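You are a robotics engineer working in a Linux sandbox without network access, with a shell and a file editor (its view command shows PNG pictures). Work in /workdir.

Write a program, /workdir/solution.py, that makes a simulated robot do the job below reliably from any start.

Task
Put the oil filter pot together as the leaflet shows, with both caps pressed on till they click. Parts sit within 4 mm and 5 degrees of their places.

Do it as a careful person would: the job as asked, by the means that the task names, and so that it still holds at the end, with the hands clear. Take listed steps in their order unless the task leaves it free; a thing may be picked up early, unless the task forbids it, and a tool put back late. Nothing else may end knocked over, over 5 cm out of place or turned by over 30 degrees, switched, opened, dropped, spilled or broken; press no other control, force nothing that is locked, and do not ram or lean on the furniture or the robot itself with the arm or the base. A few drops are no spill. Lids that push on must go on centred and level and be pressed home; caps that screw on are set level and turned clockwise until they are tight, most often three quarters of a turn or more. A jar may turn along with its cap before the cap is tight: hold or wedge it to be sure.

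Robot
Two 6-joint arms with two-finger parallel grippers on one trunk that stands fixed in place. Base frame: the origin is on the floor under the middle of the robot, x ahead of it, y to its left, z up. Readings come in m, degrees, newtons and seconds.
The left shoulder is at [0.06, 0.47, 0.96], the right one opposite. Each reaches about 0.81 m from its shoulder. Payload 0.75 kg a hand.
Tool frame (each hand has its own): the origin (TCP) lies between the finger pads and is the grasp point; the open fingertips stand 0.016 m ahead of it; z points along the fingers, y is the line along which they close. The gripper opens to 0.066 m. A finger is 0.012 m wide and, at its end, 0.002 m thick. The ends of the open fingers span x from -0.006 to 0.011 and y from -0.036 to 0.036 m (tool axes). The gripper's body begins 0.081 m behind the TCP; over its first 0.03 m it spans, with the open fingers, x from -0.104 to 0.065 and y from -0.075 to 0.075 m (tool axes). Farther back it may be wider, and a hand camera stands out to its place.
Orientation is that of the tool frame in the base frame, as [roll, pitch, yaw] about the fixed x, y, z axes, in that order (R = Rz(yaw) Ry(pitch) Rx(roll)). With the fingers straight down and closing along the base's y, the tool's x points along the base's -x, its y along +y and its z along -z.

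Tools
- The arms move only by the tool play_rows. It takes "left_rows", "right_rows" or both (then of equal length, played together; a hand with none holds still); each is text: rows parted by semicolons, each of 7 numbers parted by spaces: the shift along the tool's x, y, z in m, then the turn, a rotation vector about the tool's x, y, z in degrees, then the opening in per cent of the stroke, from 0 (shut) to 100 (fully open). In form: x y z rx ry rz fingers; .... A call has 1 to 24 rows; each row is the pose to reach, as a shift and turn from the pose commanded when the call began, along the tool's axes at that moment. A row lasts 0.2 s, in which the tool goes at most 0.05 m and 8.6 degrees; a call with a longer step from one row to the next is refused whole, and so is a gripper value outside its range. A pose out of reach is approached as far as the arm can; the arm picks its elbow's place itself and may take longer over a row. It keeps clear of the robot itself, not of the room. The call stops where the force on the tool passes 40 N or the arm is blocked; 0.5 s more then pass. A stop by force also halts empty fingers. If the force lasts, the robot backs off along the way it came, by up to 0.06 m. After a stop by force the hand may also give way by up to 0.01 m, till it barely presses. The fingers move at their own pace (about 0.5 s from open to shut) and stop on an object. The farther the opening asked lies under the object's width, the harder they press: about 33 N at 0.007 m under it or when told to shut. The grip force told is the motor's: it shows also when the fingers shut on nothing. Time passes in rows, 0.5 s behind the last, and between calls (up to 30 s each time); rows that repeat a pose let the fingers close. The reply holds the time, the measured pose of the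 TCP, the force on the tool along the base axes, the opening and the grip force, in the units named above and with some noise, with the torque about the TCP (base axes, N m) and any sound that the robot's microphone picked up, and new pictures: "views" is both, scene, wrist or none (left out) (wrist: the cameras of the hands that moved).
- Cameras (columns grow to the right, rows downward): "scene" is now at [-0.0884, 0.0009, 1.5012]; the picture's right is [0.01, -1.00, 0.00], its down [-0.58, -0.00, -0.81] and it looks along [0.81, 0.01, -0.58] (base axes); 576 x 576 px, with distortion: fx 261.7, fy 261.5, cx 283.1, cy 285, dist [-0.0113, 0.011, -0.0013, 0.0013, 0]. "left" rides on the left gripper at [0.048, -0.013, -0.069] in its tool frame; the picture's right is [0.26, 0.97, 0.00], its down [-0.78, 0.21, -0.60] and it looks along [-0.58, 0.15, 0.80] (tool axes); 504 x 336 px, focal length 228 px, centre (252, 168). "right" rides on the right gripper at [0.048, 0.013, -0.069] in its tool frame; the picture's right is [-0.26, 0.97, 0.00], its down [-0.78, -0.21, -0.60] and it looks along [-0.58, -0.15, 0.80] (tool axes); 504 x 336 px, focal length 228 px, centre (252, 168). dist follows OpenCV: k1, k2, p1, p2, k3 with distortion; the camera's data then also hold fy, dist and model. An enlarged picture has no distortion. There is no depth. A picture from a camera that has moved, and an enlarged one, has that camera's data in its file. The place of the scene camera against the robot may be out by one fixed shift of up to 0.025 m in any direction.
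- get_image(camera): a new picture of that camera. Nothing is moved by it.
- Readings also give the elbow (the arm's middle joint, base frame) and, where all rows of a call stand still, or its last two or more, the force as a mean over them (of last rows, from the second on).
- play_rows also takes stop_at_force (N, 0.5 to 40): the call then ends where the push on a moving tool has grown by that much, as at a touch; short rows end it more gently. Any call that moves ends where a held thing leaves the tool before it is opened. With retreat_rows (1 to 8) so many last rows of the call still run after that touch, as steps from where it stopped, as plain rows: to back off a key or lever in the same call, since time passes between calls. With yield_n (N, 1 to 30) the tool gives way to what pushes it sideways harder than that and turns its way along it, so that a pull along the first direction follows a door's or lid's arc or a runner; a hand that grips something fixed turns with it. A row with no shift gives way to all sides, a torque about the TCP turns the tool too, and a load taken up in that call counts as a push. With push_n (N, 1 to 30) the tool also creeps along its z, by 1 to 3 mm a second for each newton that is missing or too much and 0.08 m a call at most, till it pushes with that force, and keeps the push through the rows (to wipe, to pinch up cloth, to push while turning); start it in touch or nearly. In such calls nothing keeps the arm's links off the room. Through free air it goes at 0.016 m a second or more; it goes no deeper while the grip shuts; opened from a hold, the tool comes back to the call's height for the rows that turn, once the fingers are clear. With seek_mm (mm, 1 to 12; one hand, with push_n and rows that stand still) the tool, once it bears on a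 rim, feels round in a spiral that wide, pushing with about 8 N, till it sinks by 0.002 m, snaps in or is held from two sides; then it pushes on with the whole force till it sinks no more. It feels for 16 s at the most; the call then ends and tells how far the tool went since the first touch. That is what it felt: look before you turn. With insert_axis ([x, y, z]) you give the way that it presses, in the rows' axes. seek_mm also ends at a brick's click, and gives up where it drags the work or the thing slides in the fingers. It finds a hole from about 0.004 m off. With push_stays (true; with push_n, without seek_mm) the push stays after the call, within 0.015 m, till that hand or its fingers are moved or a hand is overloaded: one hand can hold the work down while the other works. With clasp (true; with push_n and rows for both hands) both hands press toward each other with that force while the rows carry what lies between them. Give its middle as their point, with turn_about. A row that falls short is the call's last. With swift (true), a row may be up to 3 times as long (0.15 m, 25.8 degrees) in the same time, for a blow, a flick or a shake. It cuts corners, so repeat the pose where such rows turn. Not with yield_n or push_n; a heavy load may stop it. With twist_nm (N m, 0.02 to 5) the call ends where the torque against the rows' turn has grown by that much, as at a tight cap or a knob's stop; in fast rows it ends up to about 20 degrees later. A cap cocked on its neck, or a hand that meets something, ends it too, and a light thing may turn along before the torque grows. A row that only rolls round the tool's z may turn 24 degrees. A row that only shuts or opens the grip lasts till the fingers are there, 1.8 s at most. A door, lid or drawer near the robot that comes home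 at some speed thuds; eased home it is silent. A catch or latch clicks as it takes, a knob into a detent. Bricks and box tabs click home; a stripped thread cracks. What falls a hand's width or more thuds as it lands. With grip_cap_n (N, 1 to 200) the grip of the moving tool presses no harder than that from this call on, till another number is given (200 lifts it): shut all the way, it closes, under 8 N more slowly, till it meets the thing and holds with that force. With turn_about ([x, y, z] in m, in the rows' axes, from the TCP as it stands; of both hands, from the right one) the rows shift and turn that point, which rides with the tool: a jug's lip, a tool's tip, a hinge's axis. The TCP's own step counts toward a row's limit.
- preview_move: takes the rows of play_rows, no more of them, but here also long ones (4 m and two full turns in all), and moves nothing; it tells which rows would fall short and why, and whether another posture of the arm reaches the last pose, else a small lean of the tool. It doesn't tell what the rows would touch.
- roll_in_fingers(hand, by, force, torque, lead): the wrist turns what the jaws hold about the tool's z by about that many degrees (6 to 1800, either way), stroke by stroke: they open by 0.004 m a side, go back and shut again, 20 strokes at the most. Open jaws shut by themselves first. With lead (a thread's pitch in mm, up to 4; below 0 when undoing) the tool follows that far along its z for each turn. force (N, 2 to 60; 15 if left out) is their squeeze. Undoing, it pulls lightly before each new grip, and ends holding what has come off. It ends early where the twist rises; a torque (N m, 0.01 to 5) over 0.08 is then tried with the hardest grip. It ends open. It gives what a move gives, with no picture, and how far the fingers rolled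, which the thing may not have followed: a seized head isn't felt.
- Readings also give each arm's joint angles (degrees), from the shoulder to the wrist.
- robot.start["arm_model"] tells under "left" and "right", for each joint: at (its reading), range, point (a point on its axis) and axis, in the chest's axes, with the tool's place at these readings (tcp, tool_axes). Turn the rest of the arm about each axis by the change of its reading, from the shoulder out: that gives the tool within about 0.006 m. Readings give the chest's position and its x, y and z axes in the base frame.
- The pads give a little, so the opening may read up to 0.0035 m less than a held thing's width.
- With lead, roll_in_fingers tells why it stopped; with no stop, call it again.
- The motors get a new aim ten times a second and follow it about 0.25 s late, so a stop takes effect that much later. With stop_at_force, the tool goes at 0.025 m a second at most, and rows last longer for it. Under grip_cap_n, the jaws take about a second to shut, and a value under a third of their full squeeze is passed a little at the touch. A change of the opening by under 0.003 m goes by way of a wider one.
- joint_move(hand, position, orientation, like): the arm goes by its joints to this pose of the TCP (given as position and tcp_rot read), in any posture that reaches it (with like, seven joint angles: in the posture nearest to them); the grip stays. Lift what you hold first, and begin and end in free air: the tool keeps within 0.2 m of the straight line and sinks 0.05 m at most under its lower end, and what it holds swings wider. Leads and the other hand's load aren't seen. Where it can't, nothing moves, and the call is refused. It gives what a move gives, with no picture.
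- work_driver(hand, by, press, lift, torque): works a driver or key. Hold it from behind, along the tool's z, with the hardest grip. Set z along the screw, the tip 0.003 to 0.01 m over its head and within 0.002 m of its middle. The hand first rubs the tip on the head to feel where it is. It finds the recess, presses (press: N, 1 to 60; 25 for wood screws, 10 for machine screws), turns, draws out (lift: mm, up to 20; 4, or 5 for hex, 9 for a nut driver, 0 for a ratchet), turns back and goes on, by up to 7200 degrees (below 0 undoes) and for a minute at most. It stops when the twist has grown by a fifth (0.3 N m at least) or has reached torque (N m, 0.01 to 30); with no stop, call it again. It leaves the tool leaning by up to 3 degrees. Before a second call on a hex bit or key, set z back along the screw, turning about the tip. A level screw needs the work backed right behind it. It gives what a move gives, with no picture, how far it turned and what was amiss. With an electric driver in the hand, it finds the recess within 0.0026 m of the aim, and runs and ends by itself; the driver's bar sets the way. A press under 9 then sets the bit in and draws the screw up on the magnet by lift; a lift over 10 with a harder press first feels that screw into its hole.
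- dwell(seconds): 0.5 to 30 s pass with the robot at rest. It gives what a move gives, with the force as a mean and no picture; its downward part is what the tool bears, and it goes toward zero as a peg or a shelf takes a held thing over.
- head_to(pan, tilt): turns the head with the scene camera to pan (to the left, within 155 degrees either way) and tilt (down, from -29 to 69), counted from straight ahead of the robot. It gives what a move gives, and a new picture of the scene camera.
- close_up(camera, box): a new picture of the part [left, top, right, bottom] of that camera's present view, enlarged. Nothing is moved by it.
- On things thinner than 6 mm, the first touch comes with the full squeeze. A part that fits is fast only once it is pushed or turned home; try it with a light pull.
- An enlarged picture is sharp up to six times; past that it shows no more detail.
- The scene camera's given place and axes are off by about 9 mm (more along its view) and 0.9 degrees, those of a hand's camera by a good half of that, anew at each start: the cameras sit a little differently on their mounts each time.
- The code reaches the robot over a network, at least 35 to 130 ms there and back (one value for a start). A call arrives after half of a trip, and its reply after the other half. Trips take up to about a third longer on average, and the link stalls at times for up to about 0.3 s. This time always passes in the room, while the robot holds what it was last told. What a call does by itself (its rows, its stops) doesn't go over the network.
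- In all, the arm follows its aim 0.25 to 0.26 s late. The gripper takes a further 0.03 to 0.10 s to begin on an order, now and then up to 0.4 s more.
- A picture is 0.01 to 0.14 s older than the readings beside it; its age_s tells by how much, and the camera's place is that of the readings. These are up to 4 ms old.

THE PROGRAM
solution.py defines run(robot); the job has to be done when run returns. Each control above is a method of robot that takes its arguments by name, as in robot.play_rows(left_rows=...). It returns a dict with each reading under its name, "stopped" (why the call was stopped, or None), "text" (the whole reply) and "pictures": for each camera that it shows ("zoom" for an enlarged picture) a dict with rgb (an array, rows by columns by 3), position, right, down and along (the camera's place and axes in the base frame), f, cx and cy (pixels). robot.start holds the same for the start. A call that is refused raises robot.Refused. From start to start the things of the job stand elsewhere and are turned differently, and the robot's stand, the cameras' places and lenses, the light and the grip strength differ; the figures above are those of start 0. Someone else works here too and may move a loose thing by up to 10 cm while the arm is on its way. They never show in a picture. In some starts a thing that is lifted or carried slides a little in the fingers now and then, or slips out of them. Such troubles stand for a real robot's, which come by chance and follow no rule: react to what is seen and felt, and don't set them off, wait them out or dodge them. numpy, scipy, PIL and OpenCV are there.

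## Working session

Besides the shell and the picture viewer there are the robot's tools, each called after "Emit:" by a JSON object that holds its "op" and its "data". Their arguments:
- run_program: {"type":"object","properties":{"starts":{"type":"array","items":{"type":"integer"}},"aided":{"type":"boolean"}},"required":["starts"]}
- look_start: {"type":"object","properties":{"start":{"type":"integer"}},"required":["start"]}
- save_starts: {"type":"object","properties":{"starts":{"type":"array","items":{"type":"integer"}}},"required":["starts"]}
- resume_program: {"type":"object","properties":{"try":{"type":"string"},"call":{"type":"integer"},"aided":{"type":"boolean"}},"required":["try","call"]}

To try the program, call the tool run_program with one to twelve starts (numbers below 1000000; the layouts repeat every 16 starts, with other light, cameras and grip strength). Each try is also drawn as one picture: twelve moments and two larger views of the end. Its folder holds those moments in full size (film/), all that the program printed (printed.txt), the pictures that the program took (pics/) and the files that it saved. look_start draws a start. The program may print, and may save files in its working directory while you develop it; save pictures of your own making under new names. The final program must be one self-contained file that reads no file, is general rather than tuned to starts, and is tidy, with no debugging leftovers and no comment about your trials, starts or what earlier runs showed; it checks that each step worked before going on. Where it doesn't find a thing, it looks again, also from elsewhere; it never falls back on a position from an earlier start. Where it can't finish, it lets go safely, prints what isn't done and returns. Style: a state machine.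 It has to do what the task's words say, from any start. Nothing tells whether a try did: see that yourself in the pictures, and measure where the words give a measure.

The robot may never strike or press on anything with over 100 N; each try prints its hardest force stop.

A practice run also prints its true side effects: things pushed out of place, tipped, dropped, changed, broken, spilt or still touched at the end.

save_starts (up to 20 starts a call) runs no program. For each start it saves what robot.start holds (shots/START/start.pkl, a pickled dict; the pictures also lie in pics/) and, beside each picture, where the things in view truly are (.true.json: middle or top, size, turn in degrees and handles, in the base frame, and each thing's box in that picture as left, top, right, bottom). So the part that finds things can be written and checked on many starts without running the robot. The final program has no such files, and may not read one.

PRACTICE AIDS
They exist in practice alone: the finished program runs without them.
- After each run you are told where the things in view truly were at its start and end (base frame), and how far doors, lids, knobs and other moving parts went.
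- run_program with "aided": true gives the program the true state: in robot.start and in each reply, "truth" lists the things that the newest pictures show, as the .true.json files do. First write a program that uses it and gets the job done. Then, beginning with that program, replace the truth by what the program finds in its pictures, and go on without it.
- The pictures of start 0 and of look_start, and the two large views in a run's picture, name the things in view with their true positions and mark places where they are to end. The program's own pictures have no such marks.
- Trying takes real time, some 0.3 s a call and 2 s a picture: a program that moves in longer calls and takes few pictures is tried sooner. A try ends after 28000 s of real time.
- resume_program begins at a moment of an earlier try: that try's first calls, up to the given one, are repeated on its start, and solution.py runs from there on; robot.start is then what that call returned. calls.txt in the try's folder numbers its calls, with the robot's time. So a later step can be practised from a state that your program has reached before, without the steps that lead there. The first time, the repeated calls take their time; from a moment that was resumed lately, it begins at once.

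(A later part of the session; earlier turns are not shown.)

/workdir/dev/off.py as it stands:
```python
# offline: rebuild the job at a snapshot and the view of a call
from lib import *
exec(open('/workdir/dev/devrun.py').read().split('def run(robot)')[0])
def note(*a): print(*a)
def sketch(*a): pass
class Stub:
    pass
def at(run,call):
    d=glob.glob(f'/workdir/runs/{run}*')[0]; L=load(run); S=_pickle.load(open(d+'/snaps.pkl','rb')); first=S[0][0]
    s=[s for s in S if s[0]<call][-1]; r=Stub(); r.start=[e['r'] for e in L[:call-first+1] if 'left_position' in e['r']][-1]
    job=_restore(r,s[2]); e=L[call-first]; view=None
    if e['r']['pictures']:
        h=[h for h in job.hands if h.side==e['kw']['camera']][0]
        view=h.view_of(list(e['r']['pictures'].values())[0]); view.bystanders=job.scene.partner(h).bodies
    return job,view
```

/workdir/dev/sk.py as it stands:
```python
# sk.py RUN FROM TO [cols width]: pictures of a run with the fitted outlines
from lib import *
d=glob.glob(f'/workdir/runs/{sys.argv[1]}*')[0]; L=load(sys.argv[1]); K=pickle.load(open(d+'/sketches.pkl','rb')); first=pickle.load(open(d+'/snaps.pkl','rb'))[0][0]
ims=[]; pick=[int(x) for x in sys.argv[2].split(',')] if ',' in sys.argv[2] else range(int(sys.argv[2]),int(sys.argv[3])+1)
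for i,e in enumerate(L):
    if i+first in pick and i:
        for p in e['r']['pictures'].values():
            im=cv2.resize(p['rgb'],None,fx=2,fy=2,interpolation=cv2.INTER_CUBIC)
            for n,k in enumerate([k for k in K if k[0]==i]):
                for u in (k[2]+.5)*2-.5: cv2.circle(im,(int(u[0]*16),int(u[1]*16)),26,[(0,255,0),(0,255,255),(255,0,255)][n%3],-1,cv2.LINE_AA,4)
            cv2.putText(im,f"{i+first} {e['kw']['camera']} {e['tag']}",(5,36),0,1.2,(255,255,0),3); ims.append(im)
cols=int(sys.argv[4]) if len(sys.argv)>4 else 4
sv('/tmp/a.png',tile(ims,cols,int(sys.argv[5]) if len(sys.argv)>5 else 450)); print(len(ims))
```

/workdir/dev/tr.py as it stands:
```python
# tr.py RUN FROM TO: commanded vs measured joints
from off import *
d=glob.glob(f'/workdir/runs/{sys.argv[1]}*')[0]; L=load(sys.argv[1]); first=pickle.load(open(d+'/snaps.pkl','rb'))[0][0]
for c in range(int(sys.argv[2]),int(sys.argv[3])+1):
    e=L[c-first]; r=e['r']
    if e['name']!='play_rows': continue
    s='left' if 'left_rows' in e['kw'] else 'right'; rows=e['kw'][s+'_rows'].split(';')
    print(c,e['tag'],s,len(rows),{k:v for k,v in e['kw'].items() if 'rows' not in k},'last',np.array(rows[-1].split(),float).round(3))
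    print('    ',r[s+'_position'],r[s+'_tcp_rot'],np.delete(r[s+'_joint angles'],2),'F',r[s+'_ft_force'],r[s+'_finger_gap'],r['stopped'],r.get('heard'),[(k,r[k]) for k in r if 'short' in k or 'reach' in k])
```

```bash
cd /workdir/dev; ls ../runs | tail -3; cut -c1-170 ../runs/021_start1/notes.txt | grep -v ' go ' | tail -n +9 | head -330
```

```text
019_start1
020_start1
021_start1
25 {'strainer': [423.0, -203.0, 926.0], 'pot': [463.0, 21.0, 926.0], 'bowl': [388.0, 443.0, 926.0], 'lid': [442.0, -402.0, 926.0], 'support disc': [360.0, 181.0, 928.0], 
25 == CHOOSE 84s cpu 26
25 PLAN pot left False 2.0 lean 25 [407.  46. 926.]
25 == APPROACH 89s cpu 31
28 closely left pot [-6.9 -0.8 -1.4  0.   1. ]
28 == GRASP 126s cpu 32
34 down False [-0.1  1.  -2. ] 0.0024 True
34 == SLIDE_POT 140s cpu 32
35 slid None [ 1.7 -0.1  2.2] 0.0024
36 slid [0.4 0.2 0.4] 0.0024
38 == CHOOSE 154s cpu 32
38 == SEARCH 154s cpu 32
38 search pot left 0.72 0.85 [0.44 0.03 1.05]
41 closely left pot [-0.1 -1.  -0.6 -0.1  0.1]
41 face left 0.5 0.84
43 spout 98 0.11 -0.01
43 == CHOOSE 176s cpu 37
43 PLAN bowl left True 3.1 lean 20 [408.  47. 981.]
43 == APPROACH 178s cpu 38
45 closely left bowl [-0.7  0.6  2.1 -0.7 -0.3]
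45 == GRASP 191s cpu 38
49 down False [-0.1  0.4  2.3] 0.0112 True
50 == CARRY 204s cpu 38
51 face right 0.39 0.73
52 == ALIGN 221s cpu 39
53    left bowl sup 0.84 0.72 seen 0.41 [-0.3 -0.2 -0.5 -0.2 -0.2]
53    left pot sup 0.00 0.00 seen 0.00 [0. 0. 0. 0. 0.]
54    right bowl sup 0.79 0.73 seen 0.75 [ 3.3  1.3  1.7  0.2 -0.1]
54    right pot sup 0.78 0.68 seen 0.63 [ 1.8  0.3  2.5 -0.1  0.3]
54 measured [0, 0, 1] [ 0.4  1.6 -0. ] 142.3 1.5
57    left bowl sup 0.84 0.73 seen 0.41 [ 0.2  0.  -0.1 -0.   0. ]
57    left pot sup 0.00 0.00 seen 0.00 [0. 0. 0. 0. 0.]
58    right bowl sup 0.78 0.72 seen 0.75 [3.5 1.9 2.1 0.4 0.2]
58    right pot sup 0.75 0.68 seen 0.61 [3.2 1.8 2.3 0.2 0.1]
58 measured [0, 0, 1] [-0.4 -0.8  0. ] 131.0 0.2
58 == INSERT 239s cpu 41
59 inserted False 55.7 52.5 [5.5, -5.8, 1.7] [-0.3  0.7 -0. ] False
59 == RELEASE 246s cpu 41
61 == INSPECT 251s cpu 41
63    left bowl sup 0.85 0.76 seen 0.62 [-1.  -1.4 -0.2 -0.3  0.3]
63    left pot sup 0.00 0.00 seen 0.00 [0. 0. 0. 0. 0.]
64    right bowl sup 0.89 0.87 seen 0.87 [ 3.9  2.7  1.8  0.6 -0.1]
64    right pot sup 0.70 0.62 seen 0.10 [ 3.3  2.9  2.   0.6 -0.6]
64 measured [0, 0, 1] [-0.7 -0.3  0. ] 55.3 0.1
64 SITS bowl True False
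64 == CHOOSE 255s cpu 42
64 PLAN support disc left True 4.8 lean 20 [ 404.   43. 1021.]
64 == APPROACH 255s cpu 42
66 closely left support disc [-1.2  1.4 -1.2  1.7 -0.9]
66 == GRASP 263s cpu 44
71 down False [ 0.3  0.  -1.5] 0.0514 True
72 == CARRY 280s cpu 44
74 == ALIGN 288s cpu 44
75    left support disc sup 0.61 0.58 seen 0.81 [-0.4 -0.2 -0.4 -0.1 -0.1]
75    left bowl sup 0.82 0.71 seen 0.44 [ 1.4  1.7  0.4 -0.4  0.6]
75 measured [0, 1] [ 3.4  3.6 -0. ] 139.8 0.4
78    left support disc sup 0.83 0.61 seen 0.80 [ 0.2 -0.5 -0.1 -0.3 -0.3]
78    left bowl sup 0.88 0.85 seen 0.51 [ 0.5  0.3  0.   0.1 -0.1]
78 measured [0, 1] [-0.8  0.7  0. ] 114.0 0.6
78 == INSERT 296s cpu 46
79 inserted False 95.3 95.1 [6.4, -6.5, 1.9] [-0.4 -0.3  0. ] False
79 == RELEASE 298s cpu 46
81 == INSPECT 300s cpu 46
83    left support disc sup 0.82 0.69 seen 0.53 [ 0.1  0.2  0.4 -0.6 -0.6]
83    left bowl sup 0.79 0.67 seen 0.68 [-0.3  0.1  0.1  0.   0. ]
83 measured [0, 1] [-0.4 -0.2  0. ] 59.7 0.8
83 SITS support disc True False
83 == CHOOSE 303s cpu 46
83 PLAN felt ring left True 3.8 lean 15 [ 406.   45. 1021.]
83 == APPROACH 303s cpu 46
85 closely left felt ring [-3.4  0.5 -2.7  0.6  1.1]
85 == GRASP 308s cpu 47
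90 down False [-0.5 -1.7  0.5] 0.0528 True
91 == CARRY 316s cpu 47
92 == ALIGN 321s cpu 47
93    left felt ring sup 0.80 0.75 seen 0.84 [-0.5  0.1  0.7 -0.9  1.4]
93    left bowl sup 0.90 0.87 seen 0.44 [ 0.3 -0.7 -0.1 -0.6  0.4]
93 measured [0, 1] [ 2.3  1.8 -0. ] 139.0 0.9
96 nudged [ 1.3 -0.4 -0. ] 112.9
97 nudged [ 0.5 -0.1 -0. ] 114.3
98    left felt ring sup 0.79 0.68 seen 0.83 [ 0.   0.2  0.1 -0.1 -0.3]
98    left bowl sup 0.84 0.72 seen 0.46 [ 0.1  0.4  0.2 -0.1  0.1]
98 measured [0, 1] [ 0.6  0.2 -0. ] 114.2 0.2
98 == INSERT 331s cpu 47
99 inserted False 96.8 95.4 [5.4, -6.5, 1.8] [-1.   1.2 -0. ] False
99 == RELEASE 334s cpu 48
101 == INSPECT 337s cpu 48
103    left felt ring sup 0.83 0.74 seen 0.66 [-0.  -0.4 -0.1 -0.7 -0.1]
103    left bowl sup 0.87 0.81 seen 0.61 [ 0.1 -1.1  0.  -0.   0.1]
103 measured [0, 1] [ 0.1 -0.7  0. ] 68.3 0.7
103 SITS felt ring True False
103 == CHOOSE 339s cpu 48
103 PLAN cartridge left True 4.1 lean 20 [ 406.   43. 1019.]
103 == APPROACH 339s cpu 48
105 closely left cartridge [-1.2 -1.1  2.  -0.7  0.8]
105 == GRASP 345s cpu 48
111 down False [0.9 0.1 1.1] 0.0528 True
112 == CARRY 355s cpu 48
113 == ALIGN 361s cpu 48
114    left cartridge sup 0.69 0.67 seen 0.80 [-0.  -0.8 -1.1 -0.7  0.7]
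114    left bowl sup 0.87 0.84 seen 0.34 [ 0.7  1.   0.3 -0.4  0.5]
114 measured [0, 1] [ 2.4  4.3 -0. ] 134.5 1.0
117 nudged [ 0.3 -0.2 -0. ] 114.1
118    left cartridge sup 0.60 0.58 seen 0.79 [-0.1  0.5  0.2  0.4 -0.3]
118    left bowl sup 0.84 0.72 seen 0.46 [ 0.1  0.3 -0.   0.1 -0. ]
118 measured [0, 1] [ 0.5 -0.5 -0. ] 114.4 0.3
118 == INSERT 372s cpu 49
119 inserted True 107.6 93.2 [1.5, -1.2, -0.2] [-0. -0.  0.] False
120 == ALIGN 377s cpu 49
121    left cartridge sup 0.65 0.63 seen 0.79 [-0.   0.1  0.2  0.1 -0.1]
121    left bowl sup 0.83 0.73 seen 0.47 [ 0.3  0.2 -0.1 -0.  -0.1]
121 measured [0, 1] [ 2.3  0.1 -0. ] 118.1 0.2
124 nudged [ 1.5 -1.8 -0. ] 112.5
125 nudged [ 0.4 -1.1  0. ] 113.1
126 nudged [-0.3  0.3  0. ] 114.2
127    left cartridge sup 0.62 0.56 seen 0.79 [ 0.7 -0.5 -0.3 -0.7  0.5]
127    left bowl sup 0.85 0.77 seen 0.46 [ 0.1  0.   0.3  0.  -0. ]
127 measured [0, 1] [-0.9  0.9  0. ] 113.7 1.3
127 == INSERT 392s cpu 50
128 inserted True 106.8 93.1 [3.7, -5.5, 1.7] [-1.8  1.   0. ] False
129 == ALIGN 396s cpu 50
130    left cartridge sup 0.64 0.56 seen 0.79 [-0.7  0.9  0.4  0.6 -0.1]
130    left bowl sup 0.84 0.72 seen 0.46 [ 0.1  0.4 -0.1  0.   0.1]
130 measured [0, 1] [-0.4  0.3  0. ] 114.9 0.8
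130 == INSERT 398s cpu 50
131 inserted True 107.7 93.1 [1.4, -0.9, -1.3] [-1.   0.6  0. ] False
132 == ALIGN 402s cpu 50
133    left cartridge sup 0.64 0.58 seen 0.79 [ 0.5 -0.7 -0.6 -0.7 -0.4]
133    left bowl sup 0.87 0.78 seen 0.46 [ 0.  -0.2 -0.1 -0.  -0.1]
133 measured [0, 1] [-0.8 -0.1  0. ] 118.1 1.1
133 == INSERT 403s cpu 50
134 inserted True 109.7 93.2 [0.4, -0.5, -2.2] [-0.7  0.3  0. ] False
135 == ALIGN 407s cpu 50
136    left cartridge sup 0.63 0.55 seen 0.78 [-0.2  0.4  0.7  0.8  0. ]
136    left bowl sup 0.85 0.74 seen 0.45 [ 0.1 -0.2  0.  -0.  -0. ]
136 measured [0, 1] [-0.3 -0.1  0. ] 117.7 0.6
136 == INSERT 408s cpu 50
137 inserted True 112.6 93.2 [4.0, -3.9, 1.0] [-1.6 -0.1  0. ] False
138 == ALIGN 412s cpu 51
139    left cartridge sup 0.61 0.56 seen 0.79 [ 0.3 -0.7 -0.7 -0.8  0.1]
139    left bowl sup 0.85 0.75 seen 0.48 [-0.1  0.1 -0.1  0.   0. ]
139 measured [0, 1] [-1.1  0.4  0. ] 114.6 1.1
139 == INSERT 414s cpu 51
140 inserted True 108.1 93.3 [-3.6, 3.1, -2.8] [-0.7 -0.   0. ] False
141 == ALIGN 420s cpu 51
142    left cartridge sup 0.63 0.59 seen 0.79 [-0.7  0.6  0.5  0.6  0.2]
142    left bowl sup 0.84 0.74 seen 0.47 [-0.2  0.1  0.2 -0.  -0. ]
142 measured [0, 1] [-0.4 -0.5  0. ] 115.5 0.7
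142 == INSERT 422s cpu 51
143 inserted True 107.7 93.1 [-1.0, 1.2, -2.0] [ 0.2 -0.8  0. ] False
144 == ALIGN 427s cpu 51
145    left cartridge sup 0.62 0.58 seen 0.79 [ 0.6 -0.6 -0.6 -0.5 -0.3]
145    left bowl sup 0.81 0.69 seen 0.47 [0.1 0.  0.  0.  0. ]
145 measured [0, 1] [-0.8  0.5  0. ] 119.1 1.3
148 nudged [ 0.3  0.  -0. ] 112.3
149    left cartridge sup 0.59 0.56 seen 0.80 [-0.3  0.6  0.3  0.3  0.2]
149    left bowl sup 0.82 0.68 seen 0.46 [ 0.1 -0.1 -0.1  0.  -0. ]
149 measured [0, 1] [ 0.6 -0.6 -0. ] 112.7 0.7
149 == INSERT 437s cpu 52
150 inserted False 93.0 93.2 [6.6, -6.7, 1.2] [ 0.4 -0.3 -0. ] False
150 == RELEASE 442s cpu 52
152 == INSPECT 448s cpu 52
154    left cartridge sup 0.58 0.51 seen 0.81 [-2.1  0.6  1.3 -0.1  2.6]
154    left bowl sup 0.81 0.68 seen 0.54 [-0.5 -0.3  0.  -0.1  0. ]
154 measured [0, 1] [ 1.7 -0.9 -0. ] 79.7 2.6
154 SITS cartridge True False
154 == CHOOSE 451s cpu 53
154 PLAN clamp cap left True 1.8 lean 15 [ 406.   44. 1023.]
154 == APPROACH 451s cpu 53
156 closely left clamp cap [-1.7  1.1  1.2  1.6  0.4]
156 == GRASP 458s cpu 53
160 down False [ 0.3 -0.1  1.9] 0.033 True
161 == CARRY 473s cpu 53
162 == ALIGN 483s cpu 53
163    left clamp cap sup 0.91 0.84 seen 0.72 [-0.8  0.5 -0.7 -0.2 -0.1]
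163    left bowl sup 0.81 0.72 seen 0.50 [ 0.4 -0.6 -0.1 -0.7  0.4]
163 measured [0, 1] [ 4.9  1.1 -0. ] 140.6 1.3
166 nudged [-0.8 -0.8  0. ] 113.0
167 nudged [ 1.4  0.3 -0. ] 113.5
168 nudged [ 1.1  0.6 -0. ] 116.0
169 nudged [ 0.1  0.4 -0. ] 117.7
170    left clamp cap sup 0.94 0.90 seen 0.72 [ 0.4 -0.1 -0.  -0.1  0. ]
170    left bowl sup 0.86 0.77 seen 0.44 [ 0.4  0.1  0.2 -0.1  0.1]
170 measured [0, 1] [ 0.3  0.6 -0. ] 117.5 0.5
170 == INSERT 499s cpu 54
171 inserted True 108.2 94 [-0.2, 0.8, -2.5] [-0.2  0.8 -0. ] False
172 == ALIGN 505s cpu 54
173    left clamp cap sup 0.90 0.87 seen 0.71 [-0.3  0.3  0.4 -0.  -0.1]
173    left bowl sup 0.85 0.77 seen 0.44 [-0.4  0.3 -0.  -0.   0. ]
173 measured [0, 1] [-0.6  0.6 -0. ] 121.0 0.4
176    left clamp cap sup 0.97 0.94 seen 0.69 [-0.2 -0.1  0.1  0.4  0.1]
176    left bowl sup 0.82 0.73 seen 0.44 [ 0.2 -0.1  0.1 -0.   0. ]
176 measured [0, 1] [ 0.2 -0.3  0. ] 111.9 0.6
176 == INSERT 511s cpu 54
177 inserted False 99.6 94 [3.2, -4.0, 2.7] [ 0.4 -0.6  0. ] False
177 == PRESS 516s cpu 54
178 push 9 99.2 [2.0, -1.7, 11.1] [ 0.  -0.3  0. ] False
179 HEARD snap
179 push 12 98.4 [0.3, 0.1, 14.0] [ 0.3 -0.3  0. ] True
180 eased 98.3 [1.1, -1.0, 12.2] True
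180 == RELEASE 538s cpu 55
182 == INSPECT 541s cpu 55
184    left clamp cap sup 0.95 0.91 seen 1.00 [-0.8  0.7  1.4 -0.3 -0.2]
184    left bowl sup 0.87 0.79 seen 0.48 [-0.1  0.2 -0.3  0.  -0. ]
184 measured [0, 1] [ 0.6 -0.5  0. ] 98.6 0.3
184 SITS clamp cap True True
184 == CHOOSE 544s cpu 55
184 PLAN strainer right True 4.1 lean 35 [ 406.   43. 1040.]
184 == APPROACH 544s cpu 55
186 closely right strainer [ 1.  -0.9  1.2  0.4  0. ]
186 == GRASP 558s cpu 55
190 down False [ 0.9 -0.4  2.3] 0.0128 True
191 == CARRY 570s cpu 55
193 face left 0.33 0.67
194 == ALIGN 595s cpu 56
195    right strainer sup 0.84 0.79 seen 0.55 [ 0.1  1.  -0.5  0.2  0.2]
195    right bowl sup 0.00 0.00 seen 0.00 [0. 0. 0. 0. 0.]
196    left strainer sup 0.83 0.81 seen 0.82 [-2.3  0.1 -0.1 -0.3  0.4]
196    left bowl sup 0.84 0.81 seen 0.36 [2.1 1.7 1.4 0.1 0.3]
196 measured [0, 0, 1] [ 5.7 -0.5 -0. ] 153.6 1.1
199    right strainer sup 0.86 0.81 seen 0.55 [-0.1 -0.   0.   0.1 -0.1]
199    right bowl sup 0.00 0.00 seen 0.00 [0. 0. 0. 0. 0.]
200    left strainer sup 0.87 0.85 seen 0.82 [-2.8 -1.   0.1 -0.4  0.2]
200    left bowl sup 0.86 0.70 seen 0.24 [-2.6 -0.7  1.  -0.3  0.1]
200 measured [0, 0, 1] [-0.5  1.3  0. ] 133.6 0.2
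200 == INSERT 605s cpu 57
201 inserted False 114.0 111 [5.7, 9.1, 4.5] [-0.7 -0.6 -0. ] False
201 == RELEASE 609s cpu 57
203 == INSPECT 615s cpu 57
205    right strainer sup 0.88 0.84 seen 0.63 [-0.1 -0.2 -0.1 -0.2 -0.1]
205    right bowl sup 0.00 0.00 seen 0.00 [0. 0. 0. 0. 0.]
206    left strainer sup 0.90 0.87 seen 0.96 [-2.7 -1.2  0.  -0.5  0.3]
206    left bowl sup 0.00 0.00 seen 0.00 [-2.6 -1.   0.2  0.   0. ]
206 measured [0, 0, 1] [-0.   0.2  0. ] 113.9 0.2
206 SITS strainer True False
206 == CHOOSE 619s cpu 58
206 PLAN lid right True 5.2 lean 40 [ 411.   47. 1049.]
206 == APPROACH 620s cpu 58
209 closely right lid [ 1.7 -2.2 -1.   0.1 -0.3]
209 == GRASP 629s cpu 59
213 down False [-0.1 -0.4  1.9] 0.0288 True
214 == CARRY 641s cpu 59
216 face left 0.42 0.57
216 == ALIGN 650s cpu 59
217    right lid sup 0.70 0.68 seen 0.48 [-0.2 -0.2  0.2 -0.2  0.1]
217    right strainer sup 0.00 0.00 seen 0.00 [0. 0. 0. 0. 0.]
218    left lid sup 0.77 0.73 seen 0.90 [-2.8 -1.   0.7 -0.8  0.1]
218    left strainer sup 0.93 0.83 seen 0.19 [-2.6 -1.9  1.5  0.2  0.4]
218 measured [0, 0] [1.1 0.4 0. ] 148.5 2.1
218 == CHOOSE 653s cpu 59
218 == SEARCH 653s cpu 59
218 search pot left 0.19 0.52 [0.44 0.04 1.07]
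219 search pot left -0.07 0.54 [0.44 0.01 1.07]
220 search pot left -0.14 0.46 [0.44 0.01 1.07]
222 search pot left -0.12 0.49 [0.44 0.01 1.07]
223 search pot left -0.1 0.59 [0.43 0.07 1.07]
225 search pot left -0.16 0.42 [0.44 0.01 1.07]
226 == SET_DOWN 669s cpu 62
230 set down False [-0.2 -0.9 -1. ] 0.0288
232 == CHOOSE 699s cpu 63
232 == SEARCH 699s cpu 63
232 search pot left 0.79 0.89 [0.44 0.04 1.07]
234 closely left strainer [-0.2  0.   0.3 -0.1  0.1]
234 face left 0.31 0.6
236 spout 92 0.29 0.01
236 == CHOOSE 707s cpu 65
236 PLAN lid right True 4.4 lean 40 [ 406.   41. 1051.]
236 == APPROACH 707s cpu 65
238 closely right lid [-0.4 -0.7 -0.3  2.  -0.5]
238 == GRASP 711s cpu 65
243 down False [-0.4 -0.9 -1.4] 0.0288 True
244 == CARRY 725s cpu 65
247 face left 0.29 0.62
248 == ALIGN 747s cpu 66
249    right lid sup 0.70 0.59 seen 0.49 [ 0.1 -0.1  0.   0.3 -0.1]
249    right strainer sup 0.00 0.00 seen 0.00 [0. 0. 0. 0. 0.]
250    left lid sup 0.73 0.66 seen 0.86 [-5.  -3.3  0.3  0.4 -0.9]
250    left strainer sup 0.77 0.72 seen 0.34 [ 2.   2.1 -0.9 -0.2  0.3]
250 measured [0, 0, 1] [ 8.1  5.  -0.1] 157.0 1.5
253 nudged [-0.8 -1.1  0. ] 131.4
254 nudged [ 0.3 -0.1 -0. ] 131.2
255    right lid sup 0.73 0.61 seen 0.48 [-0.1  0.5 -0.2  0.1  0.1]
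255    right strainer sup 0.00 0.00 seen 0.00 [0. 0. 0. 0. 0.]
256    left lid sup 0.75 0.69 seen 0.84 [-5.8 -2.7  0.6  0.1 -0.7]
256    left strainer sup 0.88 0.60 seen 0.10 [-6.1 -2.9 -3.4 -0.8 -0.2]
256 measured [0, 0, 1] [ 1.1 -0.4 -0. ] 131.3 0.3
257 nudged [-0.1  3.5 -0. ] 131.6
258 nudged [ 0.1  0.3 -0. ] 133.8
259    right lid sup 0.73 0.60 seen 0.48 [-0.3 -0.1  0.1 -0.   0.2]
259    right strainer sup 0.00 0.00 seen 0.00 [0. 0. 0. 0. 0.]
260    left lid sup 0.72 0.67 seen 0.84 [-5.9 -3.2  0.8  0.1 -0.6]
260    left strainer sup 0.92 0.79 seen 0.09 [-6.8 -3.2 -3.7 -0.6 -0.2]
260 measured [0, 0, 1] [ 0.3  0.2 -0. ] 133.8 0.1
260 == INSERT 764s cpu 67
261 inserted True 124.8 120.4 [4.2, 7.2, 1.8] [-0.3 -1.7  0. ] False
261 == RELEASE 766s cpu 67
263 == INSPECT 769s cpu 67
265    right lid sup 0.71 0.61 seen 0.48 [ 0.2  1.5  1.  -0.5 -0.1]
265    right strainer sup 0.00 0.00 seen 0.00 [0. 0. 0. 0. 0.]
266    left lid sup 0.71 0.66 seen 1.00 [-4.8 -1.6  1.5 -0.3 -0.5]
266    left strainer sup 0.00 0.00 seen 0.00 [-5.  -3.2  0.5  0.   0. ]
266 measured [0, 0, 1] [-0.6 -1.5  0. ] 124.2 0.4
266 SITS lid True False
266 == CHOOSE 772s cpu 68
266 PLAN spout cap left True 2.1 lean 20 [ 408.  151. 1030.]
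266 == APPROACH 772s cpu 68
269 closely left spout cap [-2.7  0.1 -0.1  0.5  1.1]
269 == GRASP 780s cpu 68
274 down False [ 0.  -0.8 -0.3] 0.022 True
275 == CARRY 788s cpu 69
277 face right 0.49 0.87
278 == ALIGN 799s cpu 69
279    left spout cap sup 0.87 0.78 seen 0.66 [ 0.4  1.  -0.2  1.  -0.8]
279    left spout sup 0.84 0.82 seen 0.91 [-1.6 -0.1 -1.6  0.1 -0.7]
280    right spout cap sup 0.74 0.50 seen 0.76 [ 4.6  2.2  0.9  0.6 -1.6]
280    right spout sup 0.66 0.55 seen 0.77 [-0.7 -0.7 -3.2 -1.2  1.2]
280 measured [0, 1, 0, 1] [-3.6 -0.9 -0. ] 153.1 2.1
283 nudged [ 0.7 -0.7  0. ] 125.1
284 nudged [-0.7 -0.3  0. ] 123.9
285 nudged [-0.9 -0.1 -0. ] 123.7
286 nudged [-0.5  0.3 -0. ] 124.1
287    left spout cap sup 0.77 0.70 seen 0.68 [-0.1  0.1  0.2  0.6  1.1]
287    left spout sup 0.85 0.76 seen 0.20 [-2.7 -0.7 -1.7  0.4  0.9]
288    right spout cap sup 0.77 0.60 seen 0.73 [ 3.4  1.2  1.2 -0.1  2. ]
288    right spout sup 0.80 0.75 seen 0.57 [ 3.2  2.1  0.9  1.  -0.1]
288 measured [0, 1, 0, 1] [-1.1 -0.9 -0. ] 124.2 1.4
289 nudged [ 0.2 -0.7 -0. ] 124.8
290 nudged [ 0.4 -0.8 -0. ] 125.0
291 nudged [ 0.3 -0.7 -0. ] 125.2
292 nudged [-0.3  0.9  0. ] 125.0
```

View /workdir/runs/021_start1/film.png

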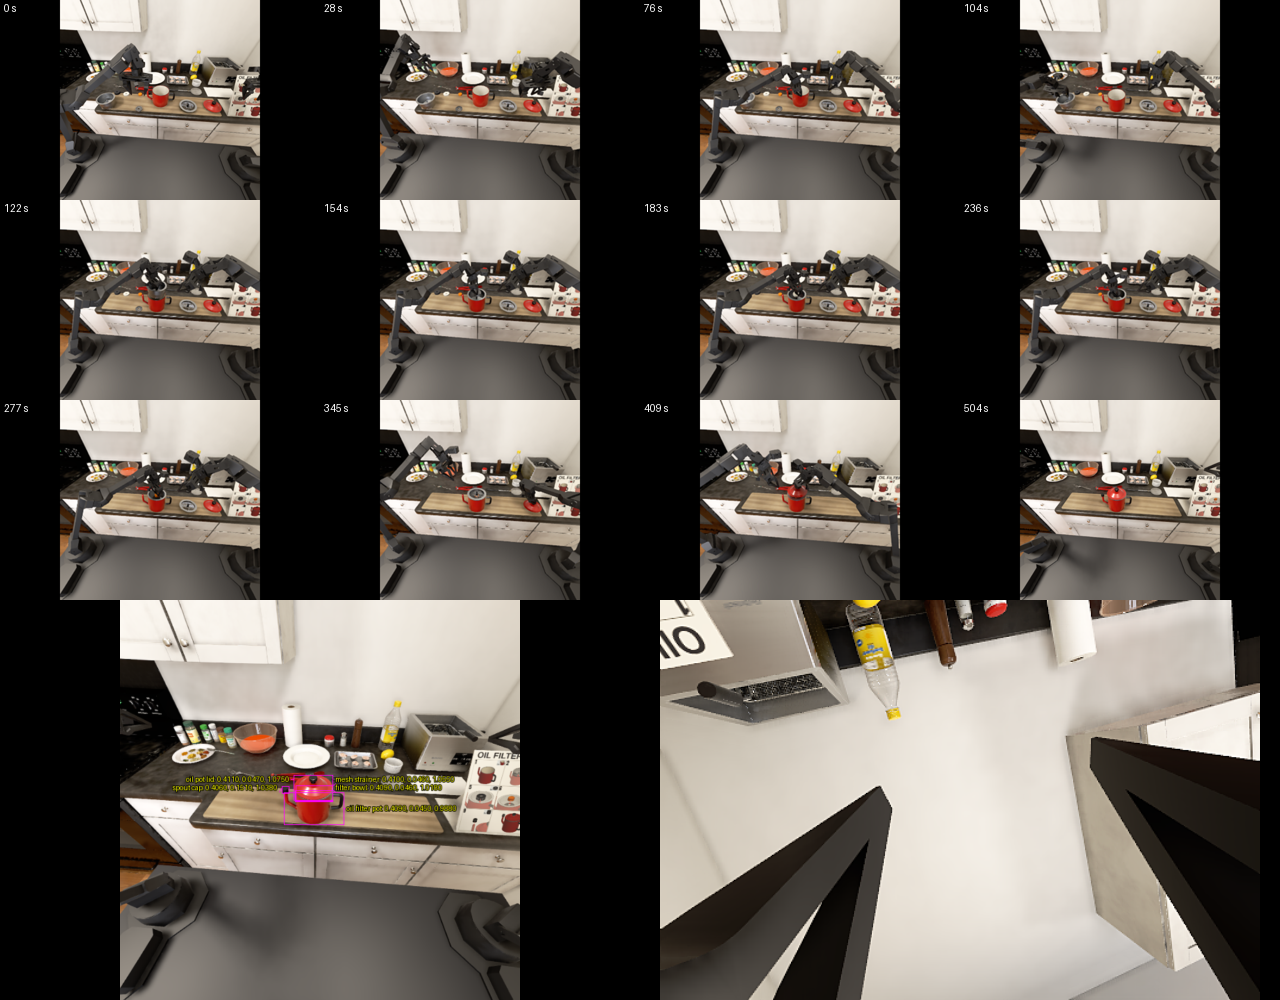

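```bash
cd /workdir/dev && export OMP_NUM_THREADS=1 OPENBLAS_NUM_THREADS=1; cut -c1-170 ../runs/021_start1/notes.txt | grep -v ' go ' | awk '$1>=292'; python3 tr.py 021 119 150 | grep -A1 INSERT;  python3 sk.py 021 41,43,118,154,184,218,219,221,224,234,236,287 0 4 480
```

```text
292 nudged [-0.3  0.9  0. ] 125.0
293 nudged [ 0.8 -0.  -0. ] 125.3
294 nudged [ 0.8  0.  -0. ] 125.6
295    left spout cap sup 0.83 0.80 seen 0.68 [ 0.   0.2 -0.1 -0.  -0.6]
295    left spout sup 0.86 0.85 seen 0.38 [-1.7 -1.5 -1.3 -0.6  0.9]
296    right spout cap sup 0.75 0.45 seen 0.71 [ 4.1  2.3  0.6 -0.1 -0.8]
296    right spout sup 0.78 0.77 seen 0.59 [ 5.3  3.   0.6  0.6 -0.7]
296 measured [0, 1, 0, 1] [ 0.8 -0.2 -0. ] 125.7 1.5
296 == INSERT 828s cpu 71
297 inserted True 114.1 99 [-2.1, 1.6, -1.4] [-0.7 -0.   0. ] False
298 == ALIGN 835s cpu 71
299    left spout cap sup 0.79 0.73 seen 0.67 [ 0.3 -0.3 -0.2  0.1  0. ]
299    left spout sup 0.91 0.85 seen 0.30 [-0.3 -1.3 -1.6 -0.5  0.2]
300    right spout cap sup 0.76 0.56 seen 0.72 [ 4.1  1.6  0.6 -0.1 -0.3]
300    right spout sup 0.77 0.70 seen 0.61 [ 5.7  2.5  0.9  0.5 -0.9]
300 measured [0, 1, 0, 1] [-2.   0.2  0. ] 125.2 1.6
301 nudged [-1.8  0.8  0. ] 125.4
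302 nudged [-0.1  0.1  0. ] 125.3
303    left spout cap sup 0.82 0.79 seen 0.68 [ 0.1  0.  -0.1  0.  -0.4]
303    left spout sup 0.87 0.84 seen 0.17 [-0.9 -0.6  1.1 -0.1  0.4]
304    right spout cap sup 0.77 0.52 seen 0.72 [ 3.2  0.9  1.5 -0.8  0.7]
304    right spout sup 0.77 0.65 seen 0.58 [ 5.1  2.   1.2  0.3 -0.8]
304 measured [0, 0, 1] [-0.3 -0.1 -0. ] 124.6 2.5
304 == INSERT 845s cpu 72
305 inserted True 117.5 99 [-0.6, 1.2, -2.1] [ 1.1 -0.1  0. ] False
306 == ALIGN 849s cpu 72
307    left spout cap sup 0.79 0.74 seen 0.67 [-0.3 -0.2  0.6  0.2  0.2]
307    left spout sup 0.81 0.79 seen 0.13 [-3.4 -0.1  0.1  0.2  1.5]
308    right spout cap sup 0.76 0.63 seen 0.75 [ 3.3  0.5  1.7 -0.7  0.8]
308    right spout sup 0.91 0.90 seen 0.14 [ 4.5  1.9  1.2 -0.3  0.1]
308 measured [0, 0, 1] [0.6 0.7 0. ] 123.0 3.2
311 nudged [ 0.2 -0.4 -0. ] 124.3
312    left spout cap sup 0.74 0.67 seen 0.67 [ 0.3  0.6  0.  -0.4 -0.4]
312    left spout sup 0.90 0.85 seen 0.18 [ 0.9 -0.2 -0.1 -0.2 -0. ]
313    right spout cap sup 0.75 0.61 seen 0.76 [ 3.7  1.2  0.7 -0.8  0.5]
313    right spout sup 0.74 0.64 seen 0.52 [ 4.5  0.9  0.4  0.2 -0.2]
313 measured [0, 0, 1] [ 0.4 -1.4 -0. ] 124.1 0.3
314 nudged [ 0.1 -0.3 -0. ] 124.8
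315    left spout cap sup 0.79 0.73 seen 0.68 [-0.1 -0.5 -0.5  0.4  0.5]
315    left spout sup 0.90 0.86 seen 0.28 [-0.4 -0.5 -0.1 -0.5  0.3]
316    right spout cap sup 0.79 0.64 seen 0.74 [ 3.6  0.3  0.6 -0.5  0.7]
316    right spout sup 0.76 0.67 seen 0.53 [ 3.6  1.6 -0.   0.2  0.1]
316 measured [0, 1, 0, 1] [0.3 0.4 0. ] 124.9 0.6
316 == INSERT 865s cpu 74
317 inserted False 105.0 99 [5.3, -3.6, 6.0] [-0.2  0.7  0. ] False
317 == PRESS 872s cpu 74
318 HEARD snap
318 push 9 103.6 [0.9, 0.4, 9.7] [-0.1  0.9  0. ] True
319 eased 103.7 [2.3, -1.7, 5.5] True
319 == RELEASE 886s cpu 74
321 == INSPECT 890s cpu 74
323    left spout cap sup 0.78 0.69 seen 1.00 [-0.5 -0.4  2.  -0.5  0.5]
323    left spout sup 0.00 0.00 seen 0.00 [0. 0. 0. 0. 0.]
324    right spout cap sup 0.82 0.78 seen 0.73 [ 4.1  1.4  2.2 -0.9  0.3]
324    right spout sup 0.00 0.00 seen 0.00 [4.6 1.8 0.2 0.  0. ]
324 measured [0, 0, 1] [-0.   0.1  0. ] 104.3 0.8
324 SITS spout cap True True
324 == CHOOSE 893s cpu 74
324 == WITHDRAW 893s cpu 74
326 END None
119 INSERT left 7 {'stop_at_force': 7} last [ 0.007 -0.001  0.02  -0.009  0.025  0.083  0.   ]
     [0.4073, 0.0383, 1.0586] [177.6, 20.8, 96.6] [ 47.6  28.4  52.1  10.1  81.3 -35.4] F [1.5, -1.2, -0.2] 0.0528 stopped in row 3 (left hand): the force on the tool changed by as much as was asked; the commanded pose now lies on the row's line, as far along as the tool got None []
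120 INSERT left 3 {} last [-0.003  0.002 -0.001  0.583  0.834 -0.291  0.   ]
     [0.4054, 0.0384, 1.0688] [177.9, 21.1, 96.4] [ 47.6  28.3  50.3  10.5  82.9 -35.2] F [-4.3, 5.1, -3.1] 0.0528 None None []
--
128 INSERT left 7 {'stop_at_force': 7} last [ 0.009 -0.002  0.019 -0.01   0.03   0.086  0.   ]
     [0.4089, 0.0382, 1.0579] [178.2, 21.4, 96.5] [ 47.1  28.5  52.1  11.2  81.  -36.1] F [3.7, -5.5, 1.7] 0.0528 stopped in row 3 (left hand): the force on the tool changed by as much as was asked; the commanded pose now lies on the row's line, as far along as the tool got None []
129 INSERT left 3 {} last [-0.003  0.002 -0.002  0.59   0.824 -0.309  0.   ]
     [0.4085, 0.0384, 1.0655] [178.2, 21.7, 96.8] [ 47.1  28.4  50.9  11.1  82.  -35.5] F [-3.9, 4.7, -4.1] 0.0528 None None []
131 INSERT left 7 {'stop_at_force': 7} last [ 0.007 -0.002  0.01  -0.588 -0.818  0.341  0.   ]
     [0.409, 0.0381, 1.0583] [178.1, 21.7, 96.8] [ 47.1  28.3  52.6  11.1  80.5 -35.8] F [1.4, -0.9, -1.3] 0.0528 stopped in row 3 (left hand): the force on the tool changed by as much as was asked; the commanded pose now lies on the row's line, as far along as the tool got None []
132 INSERT left 3 {} last [-0.003  0.002 -0.001  0.584  0.83  -0.303  0.   ]
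     [0.4083, 0.0393, 1.0693] [178.0, 21.6, 96.6] [ 47.1  28.4  50.2  10.9  82.7 -35.5] F [-5.6, 5.5, -3.9] 0.0528 None None []
134 INSERT left 8 {'stop_at_force': 7} last [ 0.007 -0.004  0.014 -0.531 -0.821  0.5    0.   ]
     [0.4083, 0.0388, 1.0608] [178.3, 21.4, 96.9] [ 47.1  28.4  51.8  11.1  81.4 -35.6] F [0.4, -0.5, -2.2] 0.0528 stopped in row 3 (left hand): the force on the tool changed by as much as was asked; the commanded pose now lies on the row's line, as far along as the tool got None []
135 INSERT left 3 {} last [-0.002  0.002  0.     0.582  0.833 -0.296  0.   ]
     [0.4081, 0.0388, 1.0682] [178.1, 21.8, 96.7] [ 47.1  28.3  50.5  11.1  82.3 -35.5] F [-3.7, 4.3, -3.5] 0.0528 None None []
137 INSERT left 8 {'stop_at_force': 7} last [ 0.008 -0.002  0.013 -0.589 -0.815  0.351  0.   ]
     [0.4094, 0.0387, 1.0631] [178.0, 21.6, 96.9] [ 47.1  28.4  51.4  10.9  81.5 -35.4] F [4.0, -3.9, 1.0] 0.0528 stopped in row 4 (left hand): the force on the tool changed by as much as was asked; the commanded pose now lies on the row's line, as far along as the tool got None []
138 INSERT left 3 {} last [-0.001  0.001  0.003  0.579  0.839 -0.281  0.   ]
     [0.4086, 0.0389, 1.0656] [178.0, 21.5, 96.6] [ 47.1  28.5  50.7  11.   82.2 -35.6] F [-4.6, 5.4, -2.4] 0.0528 None None []
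140 INSERT left 7 {'stop_at_force': 7} last [ 0.007 -0.003  0.01  -0.589 -0.818  0.34   0.   ]
     [0.4082, 0.0393, 1.0591] [178.2, 21.3, 96.9] [ 47.1  28.2  52.4  11.   81.1 -35.7] F [-3.6, 3.1, -2.8] 0.0528 stopped in row 3 (left hand): the force on the tool changed by as much as was asked; the commanded pose now lies on the row's line, as far along as the tool got None []
141 INSERT left 3 {} last [-0.003  0.002 -0.001  0.584  0.831 -0.301  0.   ]
     [0.4083, 0.0395, 1.0663] [178.0, 21.6, 96.8] [ 47.1  28.2  51.1  11.   82.  -35.4] F [-4.2, 3.8, -3.4] 0.0528 None None []
143 INSERT left 7 {'stop_at_force': 7} last [ 0.006 -0.002  0.011 -0.585 -0.821  0.34   0.   ]
     [0.4078, 0.0396, 1.0584] [178.3, 21.3, 96.8] [ 47.1  28.1  52.8  11.   80.9 -35.7] F [-1.0, 1.2, -2.0] 0.0528 stopped in row 3 (left hand): the force on the tool changed by as much as was asked; the commanded pose now lies on the row's line, as far along as the tool got None []
144 INSERT left 3 {} last [-0.003  0.002 -0.001  0.583  0.831 -0.302  0.   ]
     [0.4082, 0.0391, 1.0705] [177.9, 21.8, 96.7] [ 47.1  28.3  50.2  11.   82.6 -35.4] F [-4.4, 5.3, -3.8] 0.0528 None None []
--
150 INSERT left 6 {'stop_at_force': 7} last [ 0.005  0.     0.019 -0.145 -0.173  0.084  0.   ]
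     [0.4072, 0.0385, 1.0439] [177.8, 20.0, 96.8] [ 47.7  28.4  54.7   9.8  79.3 -35.5] F [6.6, -6.7, 1.2] 0.0528 None None []
10
```

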